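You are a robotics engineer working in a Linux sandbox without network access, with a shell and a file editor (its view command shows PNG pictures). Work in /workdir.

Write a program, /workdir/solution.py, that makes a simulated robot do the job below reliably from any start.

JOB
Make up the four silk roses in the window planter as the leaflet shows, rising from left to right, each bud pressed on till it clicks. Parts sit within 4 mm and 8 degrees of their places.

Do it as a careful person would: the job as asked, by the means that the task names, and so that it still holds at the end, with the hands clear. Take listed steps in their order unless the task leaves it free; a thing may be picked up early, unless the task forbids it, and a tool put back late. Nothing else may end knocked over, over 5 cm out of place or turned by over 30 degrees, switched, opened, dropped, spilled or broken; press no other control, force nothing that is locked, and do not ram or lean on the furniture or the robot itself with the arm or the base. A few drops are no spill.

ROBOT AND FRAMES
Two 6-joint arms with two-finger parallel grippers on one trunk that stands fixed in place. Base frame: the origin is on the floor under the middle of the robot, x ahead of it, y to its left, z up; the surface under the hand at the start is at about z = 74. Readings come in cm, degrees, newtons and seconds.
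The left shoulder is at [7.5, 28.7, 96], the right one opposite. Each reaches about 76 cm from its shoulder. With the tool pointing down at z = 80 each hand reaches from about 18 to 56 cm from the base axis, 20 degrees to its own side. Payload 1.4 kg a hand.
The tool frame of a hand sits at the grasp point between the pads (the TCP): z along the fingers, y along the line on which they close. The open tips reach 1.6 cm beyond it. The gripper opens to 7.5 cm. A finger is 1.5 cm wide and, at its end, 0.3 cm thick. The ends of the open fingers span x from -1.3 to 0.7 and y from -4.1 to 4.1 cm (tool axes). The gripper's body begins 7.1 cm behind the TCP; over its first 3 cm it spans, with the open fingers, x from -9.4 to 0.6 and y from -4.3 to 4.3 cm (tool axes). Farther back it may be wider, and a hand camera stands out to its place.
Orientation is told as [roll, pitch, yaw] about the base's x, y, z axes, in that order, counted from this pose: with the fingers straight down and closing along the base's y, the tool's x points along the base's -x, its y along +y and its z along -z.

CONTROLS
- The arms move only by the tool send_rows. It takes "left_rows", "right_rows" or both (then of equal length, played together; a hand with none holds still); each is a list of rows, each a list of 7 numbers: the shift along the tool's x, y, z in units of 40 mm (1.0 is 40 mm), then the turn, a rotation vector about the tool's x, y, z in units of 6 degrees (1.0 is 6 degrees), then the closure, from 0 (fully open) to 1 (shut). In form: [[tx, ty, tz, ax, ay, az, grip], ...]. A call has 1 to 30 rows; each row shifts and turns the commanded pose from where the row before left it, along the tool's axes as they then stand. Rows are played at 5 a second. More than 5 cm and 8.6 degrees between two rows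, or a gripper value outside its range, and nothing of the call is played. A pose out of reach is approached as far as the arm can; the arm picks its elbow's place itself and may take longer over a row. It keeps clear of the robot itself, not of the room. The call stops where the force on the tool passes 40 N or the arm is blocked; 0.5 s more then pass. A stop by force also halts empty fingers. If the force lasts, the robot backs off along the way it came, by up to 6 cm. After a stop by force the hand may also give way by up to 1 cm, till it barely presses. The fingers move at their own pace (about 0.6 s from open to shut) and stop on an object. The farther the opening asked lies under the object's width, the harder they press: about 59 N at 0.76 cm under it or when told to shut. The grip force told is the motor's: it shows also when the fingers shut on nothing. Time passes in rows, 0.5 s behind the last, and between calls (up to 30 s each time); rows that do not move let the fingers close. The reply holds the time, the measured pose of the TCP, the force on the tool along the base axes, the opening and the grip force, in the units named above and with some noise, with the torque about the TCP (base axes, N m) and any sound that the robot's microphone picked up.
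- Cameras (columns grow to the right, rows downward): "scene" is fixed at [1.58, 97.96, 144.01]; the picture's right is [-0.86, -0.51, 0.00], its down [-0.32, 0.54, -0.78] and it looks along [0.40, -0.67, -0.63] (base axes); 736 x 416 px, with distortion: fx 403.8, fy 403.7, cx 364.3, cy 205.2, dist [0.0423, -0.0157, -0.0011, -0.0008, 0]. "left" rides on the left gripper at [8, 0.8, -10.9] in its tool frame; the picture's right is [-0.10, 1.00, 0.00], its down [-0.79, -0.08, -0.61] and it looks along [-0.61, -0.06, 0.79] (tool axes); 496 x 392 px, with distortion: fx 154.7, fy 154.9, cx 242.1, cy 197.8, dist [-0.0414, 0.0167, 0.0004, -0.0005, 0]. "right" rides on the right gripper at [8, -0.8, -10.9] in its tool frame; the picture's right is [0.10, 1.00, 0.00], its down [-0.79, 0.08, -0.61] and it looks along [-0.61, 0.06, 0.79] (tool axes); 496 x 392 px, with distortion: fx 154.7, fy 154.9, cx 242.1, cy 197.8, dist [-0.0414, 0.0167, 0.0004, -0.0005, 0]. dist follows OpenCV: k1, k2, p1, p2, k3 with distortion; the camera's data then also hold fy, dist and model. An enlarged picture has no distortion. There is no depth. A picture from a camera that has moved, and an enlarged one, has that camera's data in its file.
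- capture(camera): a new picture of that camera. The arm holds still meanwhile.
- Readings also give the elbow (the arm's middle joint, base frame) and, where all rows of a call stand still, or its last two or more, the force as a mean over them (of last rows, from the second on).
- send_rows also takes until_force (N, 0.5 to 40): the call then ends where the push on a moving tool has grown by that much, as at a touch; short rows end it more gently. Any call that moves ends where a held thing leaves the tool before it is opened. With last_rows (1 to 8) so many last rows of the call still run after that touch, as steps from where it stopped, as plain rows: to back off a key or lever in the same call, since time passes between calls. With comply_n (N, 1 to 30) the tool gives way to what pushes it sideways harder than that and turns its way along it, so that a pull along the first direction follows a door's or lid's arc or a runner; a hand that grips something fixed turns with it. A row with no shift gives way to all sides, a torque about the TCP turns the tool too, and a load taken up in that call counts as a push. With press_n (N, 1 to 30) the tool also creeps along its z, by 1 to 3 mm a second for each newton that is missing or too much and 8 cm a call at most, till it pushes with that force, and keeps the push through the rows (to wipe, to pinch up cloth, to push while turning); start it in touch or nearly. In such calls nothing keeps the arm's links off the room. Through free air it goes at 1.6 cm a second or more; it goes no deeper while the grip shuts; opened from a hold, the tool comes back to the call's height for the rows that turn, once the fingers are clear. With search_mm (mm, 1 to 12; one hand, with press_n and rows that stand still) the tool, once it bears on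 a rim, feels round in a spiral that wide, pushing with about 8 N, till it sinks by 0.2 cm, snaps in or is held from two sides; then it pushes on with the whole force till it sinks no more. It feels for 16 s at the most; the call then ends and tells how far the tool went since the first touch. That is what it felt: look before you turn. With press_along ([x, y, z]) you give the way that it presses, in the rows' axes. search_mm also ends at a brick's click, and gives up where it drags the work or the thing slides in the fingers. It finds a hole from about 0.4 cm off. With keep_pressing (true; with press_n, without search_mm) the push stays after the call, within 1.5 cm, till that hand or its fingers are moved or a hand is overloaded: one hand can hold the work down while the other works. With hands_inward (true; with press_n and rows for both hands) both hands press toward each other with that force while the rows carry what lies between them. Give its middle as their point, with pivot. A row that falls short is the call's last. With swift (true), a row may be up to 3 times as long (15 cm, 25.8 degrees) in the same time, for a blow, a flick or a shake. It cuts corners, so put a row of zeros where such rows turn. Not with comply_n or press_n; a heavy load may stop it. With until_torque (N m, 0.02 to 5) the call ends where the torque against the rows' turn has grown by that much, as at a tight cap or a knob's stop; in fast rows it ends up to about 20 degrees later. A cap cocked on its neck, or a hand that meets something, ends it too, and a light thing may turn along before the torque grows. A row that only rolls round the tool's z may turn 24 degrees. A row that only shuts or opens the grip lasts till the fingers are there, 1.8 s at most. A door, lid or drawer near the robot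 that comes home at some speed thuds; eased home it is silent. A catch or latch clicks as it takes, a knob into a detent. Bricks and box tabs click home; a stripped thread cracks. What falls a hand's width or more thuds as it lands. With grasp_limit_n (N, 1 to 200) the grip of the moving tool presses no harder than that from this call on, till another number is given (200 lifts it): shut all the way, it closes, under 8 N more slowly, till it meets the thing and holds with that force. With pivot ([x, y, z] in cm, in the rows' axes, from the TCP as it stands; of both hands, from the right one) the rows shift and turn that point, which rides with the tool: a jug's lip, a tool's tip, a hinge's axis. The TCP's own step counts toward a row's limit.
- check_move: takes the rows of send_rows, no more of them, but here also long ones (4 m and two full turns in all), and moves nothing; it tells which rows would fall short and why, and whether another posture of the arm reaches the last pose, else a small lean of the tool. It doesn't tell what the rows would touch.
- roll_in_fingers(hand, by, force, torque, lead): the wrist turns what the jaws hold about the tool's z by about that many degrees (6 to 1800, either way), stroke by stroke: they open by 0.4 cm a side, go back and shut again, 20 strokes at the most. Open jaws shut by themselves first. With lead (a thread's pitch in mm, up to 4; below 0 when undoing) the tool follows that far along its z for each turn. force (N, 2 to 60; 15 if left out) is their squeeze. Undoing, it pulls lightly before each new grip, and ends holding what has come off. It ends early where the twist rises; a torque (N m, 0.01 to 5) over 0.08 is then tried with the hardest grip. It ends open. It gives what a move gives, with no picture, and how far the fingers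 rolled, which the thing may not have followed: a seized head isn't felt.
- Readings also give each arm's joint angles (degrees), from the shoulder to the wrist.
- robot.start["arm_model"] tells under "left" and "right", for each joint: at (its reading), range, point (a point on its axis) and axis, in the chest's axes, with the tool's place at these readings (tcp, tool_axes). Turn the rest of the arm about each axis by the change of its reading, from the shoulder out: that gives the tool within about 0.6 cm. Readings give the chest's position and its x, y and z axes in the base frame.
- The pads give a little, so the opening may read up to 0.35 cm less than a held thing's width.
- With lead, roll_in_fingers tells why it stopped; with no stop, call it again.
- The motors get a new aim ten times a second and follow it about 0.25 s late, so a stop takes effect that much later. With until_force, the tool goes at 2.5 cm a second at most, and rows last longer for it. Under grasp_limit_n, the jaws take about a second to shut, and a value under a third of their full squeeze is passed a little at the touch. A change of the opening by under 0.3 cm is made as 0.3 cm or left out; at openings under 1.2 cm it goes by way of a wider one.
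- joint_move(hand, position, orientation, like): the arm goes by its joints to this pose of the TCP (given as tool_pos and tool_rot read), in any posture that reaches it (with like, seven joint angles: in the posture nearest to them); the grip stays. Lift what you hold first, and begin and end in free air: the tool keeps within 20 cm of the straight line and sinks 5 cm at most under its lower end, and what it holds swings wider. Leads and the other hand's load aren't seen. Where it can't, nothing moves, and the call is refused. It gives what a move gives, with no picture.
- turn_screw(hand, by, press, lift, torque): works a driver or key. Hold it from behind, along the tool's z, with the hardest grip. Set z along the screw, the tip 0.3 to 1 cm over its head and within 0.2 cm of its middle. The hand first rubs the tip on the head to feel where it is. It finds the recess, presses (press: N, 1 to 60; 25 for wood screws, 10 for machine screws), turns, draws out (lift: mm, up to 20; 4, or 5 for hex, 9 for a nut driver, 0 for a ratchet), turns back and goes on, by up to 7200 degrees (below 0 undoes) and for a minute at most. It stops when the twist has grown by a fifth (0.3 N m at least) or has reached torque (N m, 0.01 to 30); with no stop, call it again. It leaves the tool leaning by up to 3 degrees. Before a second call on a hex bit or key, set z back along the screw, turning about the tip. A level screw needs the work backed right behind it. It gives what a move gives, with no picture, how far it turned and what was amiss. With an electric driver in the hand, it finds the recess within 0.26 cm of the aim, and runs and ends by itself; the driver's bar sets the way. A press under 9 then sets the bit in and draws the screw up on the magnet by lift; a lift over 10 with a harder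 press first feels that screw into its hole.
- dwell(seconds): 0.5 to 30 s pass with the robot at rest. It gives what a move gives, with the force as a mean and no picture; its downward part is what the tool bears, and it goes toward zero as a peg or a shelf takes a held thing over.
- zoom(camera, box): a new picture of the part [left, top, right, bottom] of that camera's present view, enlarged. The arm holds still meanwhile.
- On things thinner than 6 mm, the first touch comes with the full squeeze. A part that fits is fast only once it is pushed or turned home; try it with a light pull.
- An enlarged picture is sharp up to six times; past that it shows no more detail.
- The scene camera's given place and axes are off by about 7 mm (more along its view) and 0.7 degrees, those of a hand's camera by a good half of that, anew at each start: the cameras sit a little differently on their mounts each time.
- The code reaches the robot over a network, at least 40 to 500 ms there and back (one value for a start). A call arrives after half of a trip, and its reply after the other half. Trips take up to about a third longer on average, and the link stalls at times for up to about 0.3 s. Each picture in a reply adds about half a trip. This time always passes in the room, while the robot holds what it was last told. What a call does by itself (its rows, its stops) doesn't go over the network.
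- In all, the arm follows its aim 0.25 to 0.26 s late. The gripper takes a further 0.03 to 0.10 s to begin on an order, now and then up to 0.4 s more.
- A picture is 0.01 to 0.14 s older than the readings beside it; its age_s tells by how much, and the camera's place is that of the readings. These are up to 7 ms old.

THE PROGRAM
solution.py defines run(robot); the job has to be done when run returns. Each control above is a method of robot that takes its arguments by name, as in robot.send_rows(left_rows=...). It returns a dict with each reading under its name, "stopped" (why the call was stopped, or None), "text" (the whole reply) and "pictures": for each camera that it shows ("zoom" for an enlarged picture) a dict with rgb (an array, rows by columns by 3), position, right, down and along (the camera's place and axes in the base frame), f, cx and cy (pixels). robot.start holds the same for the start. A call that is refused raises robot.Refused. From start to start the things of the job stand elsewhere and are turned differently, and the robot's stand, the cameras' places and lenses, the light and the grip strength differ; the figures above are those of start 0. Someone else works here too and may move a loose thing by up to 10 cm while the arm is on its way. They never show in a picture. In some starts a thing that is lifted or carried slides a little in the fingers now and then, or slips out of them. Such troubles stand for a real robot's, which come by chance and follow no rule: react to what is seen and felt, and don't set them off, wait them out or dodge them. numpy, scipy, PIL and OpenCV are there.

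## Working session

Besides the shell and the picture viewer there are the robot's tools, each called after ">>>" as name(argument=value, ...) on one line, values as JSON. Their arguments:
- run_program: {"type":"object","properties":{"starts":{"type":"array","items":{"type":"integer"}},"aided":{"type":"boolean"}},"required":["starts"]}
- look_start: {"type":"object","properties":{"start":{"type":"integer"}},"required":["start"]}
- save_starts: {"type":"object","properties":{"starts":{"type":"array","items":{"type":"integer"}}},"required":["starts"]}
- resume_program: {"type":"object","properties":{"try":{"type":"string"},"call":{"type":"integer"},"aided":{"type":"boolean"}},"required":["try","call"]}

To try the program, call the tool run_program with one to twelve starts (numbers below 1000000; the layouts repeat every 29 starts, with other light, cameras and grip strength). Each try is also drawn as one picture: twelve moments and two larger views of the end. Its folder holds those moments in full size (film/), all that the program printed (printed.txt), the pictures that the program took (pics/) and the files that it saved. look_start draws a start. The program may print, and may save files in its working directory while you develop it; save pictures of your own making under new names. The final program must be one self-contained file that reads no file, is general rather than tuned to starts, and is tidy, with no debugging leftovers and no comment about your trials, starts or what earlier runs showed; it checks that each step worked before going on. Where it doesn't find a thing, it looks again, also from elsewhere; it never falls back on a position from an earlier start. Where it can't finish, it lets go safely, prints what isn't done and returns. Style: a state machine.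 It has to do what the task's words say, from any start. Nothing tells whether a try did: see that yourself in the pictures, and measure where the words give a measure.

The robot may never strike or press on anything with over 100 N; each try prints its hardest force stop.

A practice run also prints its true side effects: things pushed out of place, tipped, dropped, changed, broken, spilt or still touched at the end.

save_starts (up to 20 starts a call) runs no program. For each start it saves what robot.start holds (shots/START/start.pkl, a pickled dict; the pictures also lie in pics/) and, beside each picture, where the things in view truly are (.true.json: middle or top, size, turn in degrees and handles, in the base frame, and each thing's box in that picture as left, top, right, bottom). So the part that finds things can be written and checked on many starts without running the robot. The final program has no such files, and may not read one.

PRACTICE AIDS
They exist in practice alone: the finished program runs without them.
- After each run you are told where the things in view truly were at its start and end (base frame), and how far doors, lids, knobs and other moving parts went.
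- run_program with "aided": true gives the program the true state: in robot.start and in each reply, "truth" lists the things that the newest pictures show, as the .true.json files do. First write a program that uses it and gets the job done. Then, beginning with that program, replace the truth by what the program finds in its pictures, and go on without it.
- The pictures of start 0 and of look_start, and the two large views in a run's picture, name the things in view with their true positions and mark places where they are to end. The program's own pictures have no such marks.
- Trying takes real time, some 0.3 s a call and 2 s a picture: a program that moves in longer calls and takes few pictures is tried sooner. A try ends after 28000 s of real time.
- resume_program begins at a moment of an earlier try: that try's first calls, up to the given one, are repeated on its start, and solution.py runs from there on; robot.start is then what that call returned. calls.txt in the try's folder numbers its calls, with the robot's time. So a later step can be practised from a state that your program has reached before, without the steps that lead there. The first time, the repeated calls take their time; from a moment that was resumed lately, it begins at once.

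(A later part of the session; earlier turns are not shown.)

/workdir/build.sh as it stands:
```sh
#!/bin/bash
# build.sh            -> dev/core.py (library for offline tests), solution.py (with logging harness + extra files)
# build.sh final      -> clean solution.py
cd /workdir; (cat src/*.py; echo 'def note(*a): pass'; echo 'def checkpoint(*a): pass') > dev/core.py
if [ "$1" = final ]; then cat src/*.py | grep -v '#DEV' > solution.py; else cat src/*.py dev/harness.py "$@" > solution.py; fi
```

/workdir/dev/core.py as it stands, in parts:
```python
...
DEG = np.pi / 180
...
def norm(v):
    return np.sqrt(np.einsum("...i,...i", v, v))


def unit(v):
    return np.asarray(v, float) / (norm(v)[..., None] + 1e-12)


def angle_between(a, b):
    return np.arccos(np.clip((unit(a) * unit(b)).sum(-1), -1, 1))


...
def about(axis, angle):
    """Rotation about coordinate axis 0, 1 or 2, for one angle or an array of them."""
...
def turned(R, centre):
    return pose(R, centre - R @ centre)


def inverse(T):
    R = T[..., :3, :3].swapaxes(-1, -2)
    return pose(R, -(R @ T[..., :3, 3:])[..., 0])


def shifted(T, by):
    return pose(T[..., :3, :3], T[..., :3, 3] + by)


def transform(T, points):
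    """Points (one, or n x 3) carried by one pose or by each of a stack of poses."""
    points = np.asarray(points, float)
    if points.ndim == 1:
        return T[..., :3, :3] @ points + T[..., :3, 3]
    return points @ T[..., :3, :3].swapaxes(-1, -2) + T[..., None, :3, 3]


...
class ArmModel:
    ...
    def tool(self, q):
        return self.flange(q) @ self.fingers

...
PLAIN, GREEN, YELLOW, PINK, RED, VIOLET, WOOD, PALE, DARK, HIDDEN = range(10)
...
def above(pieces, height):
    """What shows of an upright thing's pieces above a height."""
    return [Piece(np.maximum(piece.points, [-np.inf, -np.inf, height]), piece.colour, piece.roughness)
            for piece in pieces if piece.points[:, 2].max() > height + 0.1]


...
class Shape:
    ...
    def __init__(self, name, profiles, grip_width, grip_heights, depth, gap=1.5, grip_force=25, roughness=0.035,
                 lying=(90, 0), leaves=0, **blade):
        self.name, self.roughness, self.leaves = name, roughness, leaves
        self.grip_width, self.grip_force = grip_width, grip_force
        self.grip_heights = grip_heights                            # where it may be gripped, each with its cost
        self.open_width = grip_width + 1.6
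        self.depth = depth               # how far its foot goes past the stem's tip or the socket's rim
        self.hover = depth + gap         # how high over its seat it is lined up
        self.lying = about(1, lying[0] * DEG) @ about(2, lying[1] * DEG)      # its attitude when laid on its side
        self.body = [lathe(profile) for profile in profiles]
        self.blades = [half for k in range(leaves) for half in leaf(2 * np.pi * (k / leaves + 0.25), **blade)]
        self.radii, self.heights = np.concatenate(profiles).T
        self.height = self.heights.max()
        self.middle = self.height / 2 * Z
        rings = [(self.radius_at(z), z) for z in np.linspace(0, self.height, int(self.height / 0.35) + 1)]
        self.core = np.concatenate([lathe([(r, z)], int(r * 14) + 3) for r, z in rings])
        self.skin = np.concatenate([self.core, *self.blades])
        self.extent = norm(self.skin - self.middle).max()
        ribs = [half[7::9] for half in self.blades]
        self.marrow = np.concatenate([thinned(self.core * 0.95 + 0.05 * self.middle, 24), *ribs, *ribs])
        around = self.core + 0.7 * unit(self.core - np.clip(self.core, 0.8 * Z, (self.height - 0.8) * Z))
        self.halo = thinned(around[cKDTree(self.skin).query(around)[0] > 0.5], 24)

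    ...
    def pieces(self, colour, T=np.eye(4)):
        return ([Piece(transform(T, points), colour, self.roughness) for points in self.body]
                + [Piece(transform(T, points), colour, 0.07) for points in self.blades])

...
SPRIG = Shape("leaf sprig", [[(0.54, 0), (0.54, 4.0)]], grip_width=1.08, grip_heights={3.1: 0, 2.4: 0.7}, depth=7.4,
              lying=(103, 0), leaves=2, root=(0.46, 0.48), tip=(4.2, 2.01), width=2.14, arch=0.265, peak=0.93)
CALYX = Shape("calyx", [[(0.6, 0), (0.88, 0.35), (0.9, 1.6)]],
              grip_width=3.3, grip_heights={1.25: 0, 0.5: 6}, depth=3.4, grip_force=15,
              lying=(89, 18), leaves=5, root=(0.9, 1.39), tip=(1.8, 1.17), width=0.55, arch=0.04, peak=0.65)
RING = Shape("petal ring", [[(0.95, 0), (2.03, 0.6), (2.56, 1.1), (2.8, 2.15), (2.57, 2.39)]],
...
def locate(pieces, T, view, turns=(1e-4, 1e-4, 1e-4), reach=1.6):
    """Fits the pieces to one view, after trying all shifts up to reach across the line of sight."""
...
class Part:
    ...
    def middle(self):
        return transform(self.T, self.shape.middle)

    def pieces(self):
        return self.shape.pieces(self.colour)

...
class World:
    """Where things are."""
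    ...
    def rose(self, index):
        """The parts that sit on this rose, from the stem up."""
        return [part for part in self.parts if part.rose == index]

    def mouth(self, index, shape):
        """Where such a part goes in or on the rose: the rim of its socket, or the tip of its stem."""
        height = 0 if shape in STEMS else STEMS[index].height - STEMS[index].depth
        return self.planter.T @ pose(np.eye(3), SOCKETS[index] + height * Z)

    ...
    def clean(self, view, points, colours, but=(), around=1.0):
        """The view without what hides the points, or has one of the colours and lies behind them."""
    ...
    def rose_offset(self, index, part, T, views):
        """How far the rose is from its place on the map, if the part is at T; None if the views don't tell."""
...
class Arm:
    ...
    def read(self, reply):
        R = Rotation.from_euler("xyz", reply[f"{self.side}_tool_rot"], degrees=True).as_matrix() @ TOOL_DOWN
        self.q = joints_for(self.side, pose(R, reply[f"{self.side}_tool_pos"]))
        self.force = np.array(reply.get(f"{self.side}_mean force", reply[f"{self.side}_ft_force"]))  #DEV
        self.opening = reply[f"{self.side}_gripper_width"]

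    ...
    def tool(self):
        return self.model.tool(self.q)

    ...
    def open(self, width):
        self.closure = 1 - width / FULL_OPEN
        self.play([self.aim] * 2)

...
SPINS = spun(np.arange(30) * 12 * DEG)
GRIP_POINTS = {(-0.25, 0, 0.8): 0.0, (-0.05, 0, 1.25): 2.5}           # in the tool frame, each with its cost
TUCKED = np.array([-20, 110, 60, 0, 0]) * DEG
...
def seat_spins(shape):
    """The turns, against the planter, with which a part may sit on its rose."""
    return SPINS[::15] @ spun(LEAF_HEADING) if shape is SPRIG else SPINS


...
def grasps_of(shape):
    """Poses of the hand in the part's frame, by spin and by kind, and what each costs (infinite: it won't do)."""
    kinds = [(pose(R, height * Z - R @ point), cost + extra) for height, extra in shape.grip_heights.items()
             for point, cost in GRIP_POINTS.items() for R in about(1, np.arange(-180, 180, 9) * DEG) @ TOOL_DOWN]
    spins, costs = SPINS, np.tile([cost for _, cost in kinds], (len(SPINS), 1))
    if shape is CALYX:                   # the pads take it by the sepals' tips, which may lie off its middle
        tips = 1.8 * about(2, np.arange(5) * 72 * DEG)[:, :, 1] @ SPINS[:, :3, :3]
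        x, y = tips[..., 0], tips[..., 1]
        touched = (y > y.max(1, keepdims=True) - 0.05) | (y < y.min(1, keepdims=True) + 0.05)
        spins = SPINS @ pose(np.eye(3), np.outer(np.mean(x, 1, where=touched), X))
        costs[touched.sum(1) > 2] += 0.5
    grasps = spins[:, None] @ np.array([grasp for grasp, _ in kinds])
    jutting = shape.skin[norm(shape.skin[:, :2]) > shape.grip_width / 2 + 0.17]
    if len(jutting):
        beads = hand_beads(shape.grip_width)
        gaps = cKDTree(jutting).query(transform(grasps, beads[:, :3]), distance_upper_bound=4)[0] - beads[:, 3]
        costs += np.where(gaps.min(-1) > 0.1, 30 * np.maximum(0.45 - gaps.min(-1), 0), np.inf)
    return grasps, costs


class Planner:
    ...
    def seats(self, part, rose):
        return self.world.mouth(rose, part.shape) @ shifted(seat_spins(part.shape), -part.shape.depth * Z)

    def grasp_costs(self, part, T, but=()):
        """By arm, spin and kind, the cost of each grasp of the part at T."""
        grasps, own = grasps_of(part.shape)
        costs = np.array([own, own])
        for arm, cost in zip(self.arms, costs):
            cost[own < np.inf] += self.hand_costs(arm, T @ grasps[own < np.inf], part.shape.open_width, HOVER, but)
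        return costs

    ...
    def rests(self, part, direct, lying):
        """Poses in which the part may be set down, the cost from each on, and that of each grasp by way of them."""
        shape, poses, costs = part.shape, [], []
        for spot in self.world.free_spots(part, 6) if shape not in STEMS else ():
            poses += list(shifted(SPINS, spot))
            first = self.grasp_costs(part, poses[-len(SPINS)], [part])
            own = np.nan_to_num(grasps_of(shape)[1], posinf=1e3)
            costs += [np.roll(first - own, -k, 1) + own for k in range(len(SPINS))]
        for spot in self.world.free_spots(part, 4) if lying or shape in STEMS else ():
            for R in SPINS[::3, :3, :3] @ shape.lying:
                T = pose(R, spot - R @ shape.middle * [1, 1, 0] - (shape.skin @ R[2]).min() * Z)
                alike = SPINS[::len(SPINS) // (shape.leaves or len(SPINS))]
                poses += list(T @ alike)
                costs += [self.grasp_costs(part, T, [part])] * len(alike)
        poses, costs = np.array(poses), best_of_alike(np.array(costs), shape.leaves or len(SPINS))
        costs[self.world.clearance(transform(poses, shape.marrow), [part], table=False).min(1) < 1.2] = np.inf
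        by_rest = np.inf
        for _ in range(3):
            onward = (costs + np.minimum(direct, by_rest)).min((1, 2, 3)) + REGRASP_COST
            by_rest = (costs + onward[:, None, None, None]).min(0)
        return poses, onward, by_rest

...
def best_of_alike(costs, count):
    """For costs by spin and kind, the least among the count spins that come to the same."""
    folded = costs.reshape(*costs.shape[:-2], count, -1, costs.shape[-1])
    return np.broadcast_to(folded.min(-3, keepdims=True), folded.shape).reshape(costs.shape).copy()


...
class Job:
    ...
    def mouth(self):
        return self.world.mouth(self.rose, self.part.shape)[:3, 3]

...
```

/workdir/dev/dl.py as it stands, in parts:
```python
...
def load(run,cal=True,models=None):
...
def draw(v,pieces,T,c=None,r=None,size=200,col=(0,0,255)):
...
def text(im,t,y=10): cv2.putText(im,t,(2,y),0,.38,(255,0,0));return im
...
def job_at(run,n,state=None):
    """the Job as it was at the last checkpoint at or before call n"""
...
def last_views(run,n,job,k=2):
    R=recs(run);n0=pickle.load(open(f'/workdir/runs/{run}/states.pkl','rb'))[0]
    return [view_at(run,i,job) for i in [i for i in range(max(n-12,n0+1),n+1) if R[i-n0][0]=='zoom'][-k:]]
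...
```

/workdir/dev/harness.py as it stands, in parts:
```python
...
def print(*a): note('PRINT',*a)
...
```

```bash
cd /workdir/dev && cat > st_c2.py <<'E'
from dl import *
import core,re
g=dict(core.__dict__);exec(open('harness.py').read(),g)
rows=[]
for d in sorted(glob.glob('../runs/01[67]*')+glob.glob('../runs/02[1-9]*')):
    S={};f=open(d+'/states.pkl','rb')
    while True:
        try: r=pickle.load(f);S[r[0],r[1]]=r[2]
        except EOFError: break
    for blk in open(d+'/log.txt').read().split('\nchoose ')[1:]:
        if not blk.startswith('calyx') or 'gripped' not in blk or float(blk.split('tilt')[1].split()[0])>8: continue
        n=int(blk.split('== PICK call ')[1].split()[0]);j=g['_thaw'](S[n,'PICK'],None)
        G=j.grasp;spin=(np.arctan2(-G[0,1],G[1,1])/DEG+.5)%36-.5;t=j.part.T@G;lean=np.arctan2(-t[2,0],-t[2,2])/DEG
        gp=transform(inverse(G),1.25*Z)
        l=blk.split('gripped ')[1].split('\n')[0];op=float(l.split()[0]);err=np.array(l.split('[')[1].strip(']').split(),float)
        H=[np.array(h.split(']')[0].split(),float) for h in blk.split('\nhold [')[1:]]
        P=re.findall('PRINT (.*)',blk);res='ok' if not P else 'SLIP' if 'left the tool' in P[0] else 'MISS' if 'missed' in P[0] else 'CAUGHT' if 'caught' in P[0] else P[0][:5]
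        rows.append(dict(run=d[8:],n=n,spin=spin,lean=lean,gp=gp,op=op,err=err,H=H,res=res,z=j.part.middle[2]))
pickle.dump(rows,open('/tmp/c2.pkl','wb'))
from collections import Counter
print(len(rows))
for k in sorted({(round(r['spin']),round(r['gp'][2],1)) for r in rows}):
    R=[r for r in rows if (round(r['spin']),round(r['gp'][2],1))==k];print(k,len(R),Counter(r['res'] for r in R),np.percentile([r['op'] for r in R],[5,25,50,75,95]))
for r in rows:
    if r['res']!='ok' or r['op']<3.24 or any(abs(h).max()>6 for h in r['H']): print(r['run'],r['n'],'spin %.0f lean %.0f z %.1f'%(r['spin'],r['lean'],r['z']),r['gp'][::2],r['op'],r['err'],*[h.round().astype(int) for h in r['H'][:3]],r['res'])
E
python st_c2.py
```

```text
152
(0, np.float64(0.8)) 1 Counter({'ok': 1}) [3.17 3.17 3.17 3.17 3.17]
(0, np.float64(1.2)) 4 Counter({'ok': 2, 'MISS': 1, 'aim: ': 1}) [2.22 2.83 3.13 3.18 3.18]
(0, np.float64(1.3)) 5 Counter({'ok': 4, 'check': 1}) [3.08 3.11 3.12 3.13 3.19]
(12, np.float64(0.5)) 11 Counter({'ok': 9, 'SLIP': 1, 'aim: ': 1}) [3.24 3.29 3.32 3.33 3.33]
(12, np.float64(0.6)) 4 Counter({'ok': 4}) [3.3  3.31 3.31 3.32 3.33]
(12, np.float64(0.7)) 1 Counter({'ok': 1}) [3.34 3.34 3.34 3.34 3.34]
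(12, np.float64(0.8)) 3 Counter({'ok': 2, 'aim: ': 1}) [3.32 3.33 3.33 3.33 3.34]
(12, np.float64(0.9)) 18 Counter({'ok': 15, 'choos': 1, 'SLIP': 1, 'aim: ': 1}) [3.3  3.31 3.32 3.33 3.33]
(12, np.float64(1.0)) 14 Counter({'ok': 11, 'MISS': 1, 'SLIP': 1, 'aim: ': 1}) [2.71 3.3  3.33 3.34 3.35]
(12, np.float64(1.1)) 7 Counter({'ok': 6, 'check': 1}) [3.31 3.32 3.33 3.33 3.34]
(12, np.float64(1.2)) 4 Counter({'ok': 3, 'MISS': 1}) [1.91 2.65 3.15 3.33 3.33]
(12, np.float64(1.4)) 1 Counter({'ok': 1}) [3.34 3.34 3.34 3.34 3.34]
(12, np.float64(1.5)) 1 Counter({'ok': 1}) [3.3 3.3 3.3 3.3 3.3]
(12, np.float64(1.6)) 14 Counter({'ok': 10, 'CAUGHT': 3, 'choos': 1}) [3.31 3.31 3.32 3.32 3.33]
(12, np.float64(1.7)) 1 Counter({'MISS': 1}) [2.07 2.07 2.07 2.07 2.07]
(24, np.float64(0.5)) 10 Counter({'ok': 10}) [3.3  3.32 3.33 3.33 3.33]
(24, np.float64(0.6)) 3 Counter({'ok': 3}) [3.31 3.31 3.32 3.33 3.34]
(24, np.float64(0.9)) 14 Counter({'ok': 12, 'CAUGHT': 1, 'check': 1}) [3.3  3.31 3.33 3.33 3.33]
(24, np.float64(1.0)) 11 Counter({'ok': 10, 'aim: ': 1}) [3.31 3.32 3.33 3.33 3.33]
(24, np.float64(1.1)) 13 Counter({'ok': 10, 'aim: ': 1, 'SLIP': 1, 'MISS': 1}) [2.79 3.31 3.33 3.33 3.34]
(24, np.float64(1.2)) 4 Counter({'ok': 2, 'MISS': 1, 'aim: ': 1}) [2.26 3.01 3.32 3.32 3.33]
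(24, np.float64(1.3)) 1 Counter({'check': 1}) [3.31 3.31 3.31 3.31 3.31]
(24, np.float64(1.4)) 1 Counter({'ok': 1}) [3.34 3.34 3.34 3.34 3.34]
(24, np.float64(1.5)) 2 Counter({'ok': 2}) [3.3  3.31 3.31 3.32 3.33]
(24, np.float64(1.6)) 4 Counter({'ok': 4}) [3.3  3.31 3.32 3.33 3.33]
016_start11 440 spin -0 lean 18 z 74.9 [-0.05  1.25] 3.07 [-0.18 -0.07 -0.04] [-1  2  3] [0 1 1] ok
016_start17 409 spin 0 lean 36 z 74.9 [-0.05  1.25] 3.12 [ 0.23 -0.01 -0.01] [ 1  0 -1] [ 0 -1  0] ok
016_start17 442 spin 12 lean -9 z 74.9 [-0.6   1.16] 1.72 [ 0.36 -0.2  -0.52] MISS
016_start17 475 spin 0 lean -9 z 74.8 [-0.05  1.25] 2.07 [ 0.13 -0.64 -0.47] MISS
016_start17 522 spin 24 lean 0 z 74.8 [0.5  1.25] 2.07 [-0.17 -0.92 -0.37] MISS
016_start17 571 spin 12 lean 0 z 74.6 [0.5  1.25] 2.96 [ 0.42  0.08 -0.48] [ -2   1 -11] [-2  0 -2] ok
016_start2 340 spin 24 lean 27 z 74.8 [-0.74  1.05] 3.32 [0.   0.3  0.03] [0 0 1] [0 0 0] aim: 
016_start2 453 spin 12 lean 50 z 74.9 [-0.38  1.7 ] 2.07 [-0.3  -0.5   0.01] MISS
016_start22 435 spin 12 lean 18 z 76.0 [-0.78  0.97] 1.62 [ 0.19  0.19 -0.09] MISS
016_start22 463 spin -0 lean 18 z 74.8 [-0.05  1.25] 3.11 [ 0.25 -0.04  0.28] [ 0  0 -1] [-1  1  0] ok
016_start23 573 spin 0 lean 36 z 74.7 [-0.05  1.25] 3.21 [0.31 0.15 0.3 ] [0 0 0] [0 0 0] check
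016_start28 379 spin 12 lean 0 z 74.9 [0.3 0.8] 3.33 [ 0.33 -0.25  0.06] [-1  0  0] [ 0 10  0] [ 1 -9  0] aim: 
016_start3 429 spin 0 lean 45 z 74.8 [-0.05  1.25] 3.18 [0.15 0.11 0.07] [0 0 0] [0 0 0] ok
016_start8 325 spin 12 lean 27 z 74.9 [0.24 0.55] 3.32 [0.15 0.09 0.05] [ 0  0 -1] SLIP
016_start8 995 spin 12 lean 36 z 74.8 [-0.5   1.58] 3.32 [ 0.03  0.05 -0.01] [-1 -1  0] [-1  0  0] choos
017_start22 108 spin -0 lean 36 z 74.8 [-0.05  1.25] 3.13 [ 0.14 -0.05  0.  ] [-1  0  1] ok
017_start22 407 spin 12 lean 37 z 74.8 [-0.7   1.13] 3.32 [ 0.02  0.05 -0.05] [-25  12 -31] [-2 -7  0] [-2 -3  0] check
017_start22 587 spin 12 lean 36 z 74.8 [0.4  0.92] 3.32 [-0.03 -0.07  0.07] [0 0 0] [0 0 0] choos
017_start27 463 spin 24 lean 36 z 74.8 [0.4  0.92] 3.33 [ 0.13 -0.06  0.25] [ 0  1 -1] [ 0 -1  0] CAUGHT
017_start28 591 spin -0 lean -9 z 74.8 [-0.05  1.25] 3.18 [0.06 0.08 0.12] [0 0 1] [ 0 -1  0] [0 0 0] aim: 
017_start3 419 spin 12 lean 36 z 75.0 [0.2  0.47] 3.31 [ 0.02 -0.11  0.01] [0 0 0] [0 0 0] aim: 
017_start3 583 spin 12 lean -9 z 74.8 [0.3  0.89] 3.33 [ 0.06 -0.01  0.24] [0 0 0] SLIP
017_start38 415 spin 12 lean -9 z 74.7 [0.3  0.89] 3.33 [ 0.15 -0.09  0.18] [ 1 -1  1] [ 0 -1  0] aim: 
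017_start39 345 spin 24 lean 18 z 74.8 [-0.78  0.97] 3.32 [-0.02  0.01  0.06] [0 0 0] [0 0 0] aim: 
017_start39 448 spin 12 lean 45 z 74.8 [-0.44  1.64] 3.32 [-0.08 -0.03  0.17] [0 1 1] [-14   3 -12] ok
017_start41 426 spin 24 lean -0 z 74.8 [0.5  1.25] 3.32 [0.09 0.03 0.1 ] [0 0 0] [0 0 0] [-1 -1  0] aim: 
017_start42 355 spin 12 lean 27 z 76.0 [0.24 0.55] 3.21 [ 0.1  -0.07 -0.1 ] [ 3  8 -2] [  3 -10  -5] [ 0 -1 -1] ok
017_start42 392 spin 12 lean 36 z 74.8 [0.4  0.92] 3.32 [0.13 0.08 0.26] [-4 13  7] [-1 -5 -2] ok
017_start42 445 spin 24 lean -9 z 74.8 [0.3  0.89] 3.33 [0.11 0.05 0.21] [ 0  0 -1] [0 0 0] check
017_start8 392 spin 12 lean 36 z 74.8 [-0.5   1.58] 3.32 [0.   0.06 0.07] [-14  21 -18] [ 0 -3 -1] [  1 -11   6] CAUGHT
017_start8 443 spin 12 lean 27 z 74.6 [0.44 1.  ] 3.3 [0.11 0.14 0.02] SLIP
021_start33 377 spin 12 lean 18 z 74.9 [-0.78  0.97] 3.34 [ 0.2   0.18 -0.08] [0 0 0] [0 0 0] aim: 
021_start33 417 spin -0 lean 18 z 74.9 [-0.25  0.8 ] 3.17 [ 0.13 -0.02 -0.09] [0 0 0] [ 0 -1  2] ok
021_start39 417 spin 12 lean 36 z 74.8 [-0.5   1.58] 3.32 [0.02 0.04 0.09] [0 0 0] [0 0 0] [0 0 0] CAUGHT
021_start39 466 spin 12 lean 45 z 74.8 [-0.44  1.64] 3.32 [-0.02 -0.05  0.03] [0 2 0] [-14  -2 -12] [0 3 2] CAUGHT
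021_start44 454 spin 24 lean 9 z 74.7 [-0.6   1.34] 3.31 [0.22 0.13 0.13] [0 0 1] [0 1 0] check
021_start44 562 spin 0 lean 54 z 79.7 [-0.05  1.25] 3.09 [ 0.07 -0.03 -0.01] [ 0 -1 -1] [0 0 0] ok
021_start45 391 spin 24 lean 27 z 74.8 [-0.74  1.05] 3.34 [ 0.12  0.09 -0.08] SLIP
021_start49 379 spin 24 lean 27 z 76.0 [-0.74  1.05] 2.02 [ 0.15  0.13 -0.22] MISS
```

```bash
cd /workdir && python - <<'E'
import sys;sys.path.insert(0,'dev');from ed import *
sub(70,"costs[touched.sum(1) > 2] += 0.5","costs[touched.sum(1) < 3] += 3.5")
sub(70,"# the pads take it by the sepals' tips, which may lie off its middle","# the pads take it by its sepals' tips, most surely by three")
sub(70,"(-0.05, 0, 1.25): 2.5}","(-0.05, 0, 1.25): 3.0}")
sub(70,'''            poses += list(shifted(SPINS, spot))
            first = self.grasp_costs(part, poses[-len(SPINS)], [part])
            own = np.nan_to_num(grasps_of(shape)[1], posinf=1e3)
            costs += [np.roll(first - own, -k, 1) + own for k in range(len(SPINS))]
''','''            for tilt in (0, np.pi)[:1 + lying]:
                T = shifted(turned(about(0, tilt), shape.middle), spot)
                first = self.grasp_costs(part, T, [part])
                poses += list(T @ SPINS)
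                costs += [np.roll(first - own, -k, 1) + own for k in range(len(SPINS))]
''')
sub(70,"""        shape, poses, costs = part.shape, [], []
""","""        shape, poses, costs = part.shape, [], []
        own, count = np.nan_to_num(grasps_of(shape)[1], posinf=1e3), len(seat_spins(shape))
""")
sub(70,'''                alike = SPINS[::len(SPINS) // (shape.leaves or len(SPINS))]
                poses += list(T @ alike)
                costs += [self.grasp_costs(part, T, [part])] * len(alike)
        poses, costs = np.array(poses), best_of_alike(np.array(costs), shape.leaves or len(SPINS))''','''                poses += list(T @ SPINS[::len(SPINS) // count])
                costs += [self.grasp_costs(part, T, [part])] * count
        poses, costs = np.array(poses), best_of_alike(np.array(costs), count)''')
sub(25,"lying=(89, 18)","lying=89")
sub(25,"lying=(103, 0)","lying=103")
sub(25,"lying=(90, 0)","lying=90")
sub(25,"about(1, lying[0] * DEG) @ about(2, lying[1] * DEG)      # its","about(1, lying * DEG)                          # its")
E
./build.sh; cd dev; cat > st_b.py <<'E'
from dl import *
import core,re
g=dict(core.__dict__);exec(open('harness.py').read(),g)
kind=sys.argv[1];rows=[]
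V=lambda s:[np.array(x.split(),float) for x in re.findall(r'\[([^\]]*)\]',s)]
for d in sorted(glob.glob('../runs/01[67]*')+glob.glob('../runs/02[1-9]*')):
    S={};f=open(d+'/states.pkl','rb')
    while True:
        try: r=pickle.load(f);S[r[0],r[1]]=r[2]
        except EOFError: break
    for blk in open(d+'/log.txt').read().split('\nchoose ')[1:]:
        if kind not in blk.split('[')[0]: continue
        for k,b in enumerate(blk.split('== AIM')[1:]):
            if '== THREAD' not in b: continue
            n=int(b.split('== THREAD call ')[1].split()[0]);j=g['_thaw'](S[n,'THREAD'],None);t=j.arm.tool
            a,th=b.split('== THREAD');th=th.split('\n==')[0]
            R=about(2,np.arctan2(-t[0,1],t[1,1]))
            T=[V(l) for l in th.split('\n') if l.startswith(('thread',' tremble'))];P=[V(l) for l in a.split('\n') if l.startswith(' pair')][-2:]
            if not T: continue
            rows.append(dict(run=d[8:],n=n,k=k,rose=j.rose,side=j.arm.side[0],lean=np.arctan2(-t[2,0],-t[2,2])/DEG,q=j.arm.q/DEG,caught='caught' in th,trem='tremble' in th,T=[(x@R,f@R) for x,f in T],ang=angle_between(P[0][2]*[1,1,0],P[1][2]*[1,1,0])/DEG,dist=norm(P[1][2]),res=float(re.findall(r'res (\S+)',a)[-1]),off=V(re.findall('aim off.*',a)[-1])[0]@R,turn=float(re.findall('aim off.*',a)[-1].split()[-1])))
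pickle.dump(rows,open(f'/tmp/{kind}.pkl','wb'))
for p in sorted({r['run'][:3] for r in rows}):
    R=[r for r in rows if r['run'][:3]==p];print(p,len(R),'caught',sum(r['caught'] for r in R),'trem',sum(r['trem'] for r in R),'lean',np.percentile([r['lean'] for r in R],[10,50,90]),'first',np.mean([r['T'][0][0] for r in R if not r['trem']],0),np.std([r['T'][0][0] for r in R if not r['trem']],0),'off',np.mean([r['off'] for r in R],0))
for r in rows:
    if r['trem']: print(r['run'],r['n'],r['k'],r['side'],'lean %.0f ang %.0f d %.0f res %.2f turn %.1f'%(r['lean'],r['ang'],r['dist'],r['res'],r['turn']),r['off'],*r['T'][0],r['T'][-1][0],'C'*r['caught'])
E
python st_b.py bud
```

```text
016 32 caught 4 trem 5 lean [28.29 35.98 37.49] first [0.02 0.01 0.03] [0.06 0.05 0.13] off [-0.03  0.05  0.06]
017 49 caught 2 trem 5 lean [28.36 35.65 59.52] first [ 0.05 -0.01  0.05] [0.07 0.06 0.12] off [-0.03  0.08  0.11]
021 57 caught 13 trem 16 lean [26.11 27.82 31.82] first [ 0.02  0.01 -0.  ] [0.06 0.06 0.11] off [-0.03  0.06  0.14]
016_start11 638 0 r lean 36 ang 109 d 27 res 0.00 turn 1.6 [-0.18  0.3   0.15] [0.53 0.22 0.65] [-0.21 -0.49  3.1 ] [1.  0.1 1.4] C
016_start11 719 0 l lean 37 ang 87 d 27 res 0.01 turn 0.6 [-0.02  0.01  0.04] [0.75 0.17 0.75] [1.2 0.5 4.3] [0.86 0.2  1.5 ] C
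016_start11 774 0 l lean 35 ang 86 d 29 res 0.00 turn 0.5 [-0.03  0.13  0.03] [0.81 0.2  0.79] [1.78 0.11 4.7 ] [0.9  0.21 1.5 ] C
016_start24 701 0 l lean 38 ang 60 d 28 res 0.02 turn 0.6 [-0.3   0.13 -0.05] [0.79 0.01 0.69] [2.34 0.02 3.2 ] [0.8  0.01 1.34] C
016_start26 829 0 l lean 1 ang 113 d 25 res 0.00 turn 1.9 [-0.26 -0.13  0.22] [0.06 0.23 0.66] [1.75 2.32 5.5 ] [0.06 0.1  0.13] 
017_start34 655 0 l lean 39 ang 137 d 25 res 0.01 turn 0.8 [0.12 0.2  0.02] [ 0.63 -0.2   0.67] [-0.93  0.15  2.7 ] [ 0.75 -0.16  1.36] C
017_start39 720 0 r lean 73 ang 87 d 26 res 0.06 turn 0.5 [-0.06  0.09 -0.18] [0.36 0.24 0.73] [-0.63  0.22  2.2 ] [0.21 0.18 0.23] 
017_start39 762 2 r lean 74 ang 127 d 24 res 0.09 turn 2.0 [0.42 0.31 0.15] [0.25 0.08 0.7 ] [-0.13  0.7   1.3 ] [0.68 0.05 1.43] C
017_start39 959 0 r lean 60 ang 98 d 31 res 0.02 turn 1.4 [-0.03  0.25  0.09] [ 0.31 -0.08  0.66] [-0.26  0.47  2.3 ] [-0.04 -0.1   0.08] 
017_start39 1006 2 r lean 60 ang 69 d 25 res 0.02 turn 0.2 [0.07 0.36 0.26] [0.34 0.16 0.62] [-1.03 -0.43  1.4 ] [0.09 0.01 0.15] 
021_start22 674 0 l lean 30 ang 47 d 30 res 0.02 turn 1.3 [-0.28  0.15  0.33] [ 0.6  -0.08  0.68] [ 1.09 -0.14  4.1 ] [ 0.61 -0.14  1.36] C
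021_start30 677 0 l lean 30 ang 35 d 36 res 0.00 turn 0.8 [-0.07  0.12  0.26] [ 0.47 -0.21  0.66] [1.16 0.32 5.4 ] [ 0.54 -0.1   1.34] C
021_start30 780 0 l lean 29 ang 61 d 28 res 0.01 turn 2.3 [-0.18  0.11  0.25] [ 0.68 -0.11  0.74] [ 2.67 -0.08  3.7 ] [ 0.78 -0.04  1.37] C
021_start33 658 0 l lean 28 ang 41 d 39 res 0.01 turn 1.0 [ 0.06 -0.16  0.2 ] [ 0.56 -0.28  0.6 ] [ 3.65 -1.58  6.3 ] [ 0.51 -0.25  1.31] C
021_start33 715 0 l lean 27 ang 53 d 34 res 0.02 turn 0.2 [0.02 0.07 0.02] [ 0.63 -0.1   0.64] [-0.17  0.71  3.1 ] [ 0.77 -0.01  1.32] C
021_start39 814 0 l lean 35 ang 88 d 28 res 0.02 turn 0.5 [ 0.13 -0.04 -0.17] [ 0.72 -0.04  0.76] [ 4.96 -0.3   3.1 ] [0.82 0.09 1.42] C
021_start39 864 0 r lean 45 ang 106 d 27 res 0.00 turn 3.6 [0.11 0.2  0.11] [0.36 0.01 0.73] [2.92 0.87 2.  ] [0.82 0.08 1.39] C
021_start39 883 1 r lean 44 ang 75 d 29 res 0.00 turn 1.7 [ 0.26 -0.04 -0.09] [ 0.15 -0.07  0.7 ] [ 3.51 -0.74  1.3 ] [ 0.07 -0.07  0.56] 
021_start44 746 0 l lean 29 ang 59 d 34 res 0.02 turn 1.0 [-0.36  0.22  0.21] [0.53 0.05 0.67] [1.09 0.52 4.4 ] [0.58 0.14 1.35] C
021_start44 764 1 l lean 28 ang 85 d 31 res 0.02 turn 1.2 [0.05 0.01 0.3 ] [0.43 0.03 0.58] [ 0.7  -0.19  4.7 ] [0.65 0.07 1.28] C
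021_start44 884 0 l lean 26 ang 86 d 27 res 0.03 turn 0.9 [0.1  0.22 0.27] [0.75 0.14 0.72] [2.96 1.02 4.4 ] [0.78 0.02 1.37] C
021_start44 903 1 l lean 26 ang 58 d 29 res 0.04 turn 0.9 [0.44 0.13 0.  ] [0.35 0.06 0.69] [2.95 0.52 3.5 ] [ 0.08 -0.09  0.51] 
021_start50 723 0 l lean 27 ang 77 d 27 res 0.00 turn 1.1 [ 0.09  0.1  -0.22] [ 0.66 -0.04  0.78] [3.94 0.6  3.5 ] [ 0.37 -0.01  0.25] 
021_start50 755 0 r lean 29 ang 100 d 25 res 0.02 turn 2.1 [-0.09  0.05  0.16] [ 0.43 -0.11  0.74] [ 2.86 -0.18  2.2 ] [ 0.72 -0.05  1.42] C
021_start8 787 0 l lean 26 ang 66 d 31 res 0.00 turn 1.8 [ 0.06 -0.12  0.03] [ 0.62 -0.19  0.69] [ 2.04 -0.07  4.  ] [ 0.76 -0.17  1.31] C
021_start8 804 1 l lean 28 ang 129 d 29 res 0.01 turn 1.8 [ 0.37 -0.13 -0.06] [ 0.35 -0.1   0.6 ] [ 2.04 -0.66  3.9 ] [ 0.38 -0.09  1.22] C
```

```bash
cd /workdir/dev; cat > t_foot.py <<'E'
from dl import *
rows=[r for r in pickle.load(open('/tmp/bud.pkl','rb')) if r['caught'] and r['run']>'02'][:8]
ims=[]
for r in rows:
    run,n=r['run'],r['n'];j=job_at(run,n,'THREAD');V=last_views(run,n,j);w,part=j.world,j.part;T=V[0].tool@j.arm.hold
    for v in V:
        v=w.clean(v,transform(T,part.shape.marrow),[part.colour],[part]);P=part.shape.pieces(part.colour,T);f=locate(P,np.eye(4),v)
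        ims.append(text(draw(v,P,f.T,c=transform(f.T@T,-0.9*Z),r=4.2,size=340)[:,50:290].copy(),f'{run} {n}'))
cv2.imwrite('../pics/m.png',np.vstack([np.hstack(ims[i:i+6]) for i in range(0,12,6)]))
E
python t_foot.py
```

```text
(no output)
```

View /workdir/pics/m.png

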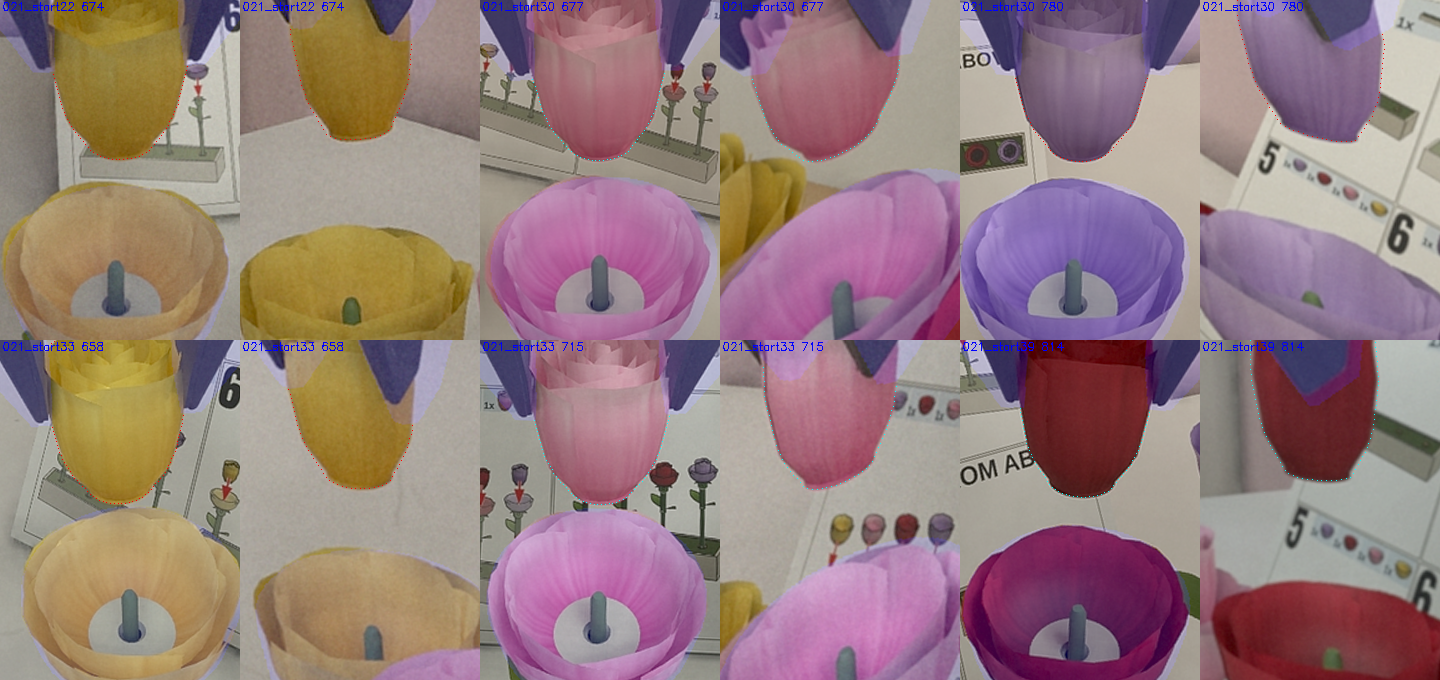

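```bash
cd /workdir/dev; python st_b.py ring | cut -c1-170 | head -3;  python st_b.py calyx | cut -c1-170| head -3; cat > t_tip.py <<'E'
from dl import *
import core
kind=sys.argv[1];L=float(sys.argv[2])
rows=[r for r in pickle.load(open(f'/tmp/{kind}.pkl','rb')) if r['run']>'017']
out=[]
for r in rows:
    run,n=r['run'],r['n'];j=job_at(run,n,'THREAD');V=last_views(run,n,j);w,part=j.world,j.part;T=V[0].tool@j.arm.hold
    A=[];ob=core.offset_between;World.rose_offset.__globals__['offset_between']=lambda *a:A.extend(a);w.rose_offset(j.rose,part,T,V);World.rose_offset.__globals__['offset_between']=ob
    pieces,views,others,ovs=A;stem=w.rose(j.rose)[0];m=w.mouth(j.rose,part.shape)[:3,3];tip=above(stem.shape.pieces(GREEN,stem.T),m[2]-L)
    D,O,O2,ag=[],[],[],[]
    for v,ov in zip(views,ovs):
        a,b=locate(pieces,np.eye(4),v),locate(others,np.eye(4),ov);c=locate(tip,b.T,ov,reach=0.4);ag.append(c.agreement)
        lv=unit(np.cross(m-v.eye,Z))
        for d in (lv,0.35*np.cross(lv,unit(m-v.eye))): D.append(d);O.append(d@(b.T-a.T)[:3,3]);O2.append(d@(c.T-a.T)[:3,3])
    t=j.arm.tool;R=about(2,np.arctan2(-t[0,1],t[1,1]));o1,o2=[np.linalg.lstsq(D,o,rcond=None)[0] for o in(O,O2)]
    used=(j.target-j.planner.seats(part,j.rose)[0])[:3,3]
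    out.append((r['trem'],r['caught'],(o2-used)@R,np.array(ag),norm(D@o1-O),norm(D@o2-O2),run,n))
for o in out:
    if o[0]: print(o[6],o[7],o[2],o[3],'%.2f %.2f'%o[4:6],'C'*o[1])
G=np.array([o[2] for o in out if not o[0]]);print('ok',len(G),G.mean(0),G.std(0),np.sort(norm(G[:,:2]))[-12:]);print('agree',np.percentile([o[3] for o in out],[2,10,25,50],axis=0).T,'res',np.median([o[4:6] for o in out],0))
E
python t_tip.py bud 0.7
```

```text
016 28 caught 0 trem 0 lean [35.32 35.97 47.21] first [0.06 0.02 0.07] [0.08 0.06 0.14] off [-0.23  0.14  0.22]
017 40 caught 0 trem 0 lean [34.81 35.95 45.05] first [0.05 0.01 0.02] [0.06 0.05 0.14] off [-0.25  0.11  0.23]
021 47 caught 3 trem 4 lean [35.04 36.63 48.81] first [ 0.05 -0.01  0.07] [0.07 0.05 0.13] off [-0.19  0.13  0.16]
016 39 caught 0 trem 0 lean [17.55 27.33 36.55] first [0.05 0.02 0.04] [0.06 0.06 0.13] off [ 0.07  0.04 -0.  ]
017 50 caught 3 trem 5 lean [-0.78 26.62 45.13] first [ 0.04  0.01 -0.  ] [0.06 0.05 0.13] off [0.05 0.08 0.01]
021 51 caught 3 trem 5 lean [18.09 32.47 45.33] first [0.03 0.   0.04] [0.07 0.05 0.12] off [0.06 0.07 0.01]
017_start34 655 [ 0.03 -0.07  0.1 ] [0.67 0.1 ] 0.01 0.01 C
017_start39 720 [0.01 0.04 0.05] [0.   0.47] 0.04 0.05 
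017_start39 762 [-0.07  0.02 -0.06] [0.   0.15] 0.06 0.06 C
017_start39 959 [-0.03  0.03 -0.01] [0.27 0.23] 0.03 0.01 
017_start39 1006 [-0.    0.06 -0.  ] [0.43 0.57] 0.02 0.01 
021_start22 674 [0.03 0.09 0.05] [0.72 0.44] 0.02 0.00 C
021_start30 677 [ 0.12  0.01 -0.25] [0.69 0.66] 0.00 0.07 C
021_start30 780 [0.03 0.08 0.01] [0.68 0.25] 0.01 0.00 C
021_start33 658 [-0.05  0.09  0.03] [0.69 0.76] 0.01 0.01 C
021_start33 715 [-0.06  0.02  0.05] [0.67 0.78] 0.02 0.01 C
021_start39 814 [ 0.   -0.1   0.09] [0.7  0.34] 0.02 0.00 C
021_start39 864 [-0.05  0.08  0.01] [0.7  0.29] 0.00 0.02 C
021_start39 883 [-0.01  0.05  0.05] [0.8  0.26] 0.01 0.01 
021_start44 746 [0.03 0.05 0.06] [0.68 0.81] 0.02 0.00 C
021_start44 764 [0.01 0.05 0.02] [0.72 0.52] 0.01 0.00 C
021_start44 884 [-0.06  0.01  0.2 ] [0.66 0.04] 0.02 0.00 C
021_start44 903 [0.07 0.02 0.12] [0.68 0.19] 0.04 0.00 
021_start50 723 [-0.06 -0.02  0.12] [0.49 0.1 ] 0.01 0.00 
021_start50 755 [-0.08 -0.02  0.02] [0.68 0.19] 0.01 0.02 C
021_start8 787 [-0.11  0.02  0.07] [0.68 0.47] 0.00 0.01 C
021_start8 804 [-0.    0.02  0.16] [0.68 0.68] 0.00 0.03 C
ok 85 [-0.   -0.01  0.06] [0.06 0.06 0.11] [0.12 0.13 0.13 0.13 0.14 0.15 0.15 0.15 0.15 0.16 0.16 0.2 ]
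agree [[0.   0.45 0.62 0.68]
 [0.   0.   0.11 0.28]] res [0.01 0.01]
```

```bash
cd /workdir; ls; ls runs | tail -5; wc -l src/*; cat build.sh
```

```text
build.sh
ctx.py
dev
fm.py
mont.py
pics
resume.py
runs
shots
show.py
solution.py
src
start0
summ.py
021_start47
021_start48
021_start49
021_start50
021_start8
    21 src/00_head.py
   240 src/10_geom.py
   143 src/20_view.py
   265 src/25_shapes.py
   144 src/30_calib.py
   423 src/50_world.py
   153 src/60_arm.py
   276 src/70_plan.py
   481 src/80_job.py
  2146 total
#!/bin/bash
# build.sh            -> dev/core.py (library for offline tests), solution.py (with logging harness + extra files)
# build.sh final      -> clean solution.py
cd /workdir; (cat src/*.py; echo 'def note(*a): pass'; echo 'def checkpoint(*a): pass') > dev/core.py
if [ "$1" = final ]; then cat src/*.py | grep -v '#DEV' > solution.py; else cat src/*.py dev/harness.py "$@" > solution.py; fi
```

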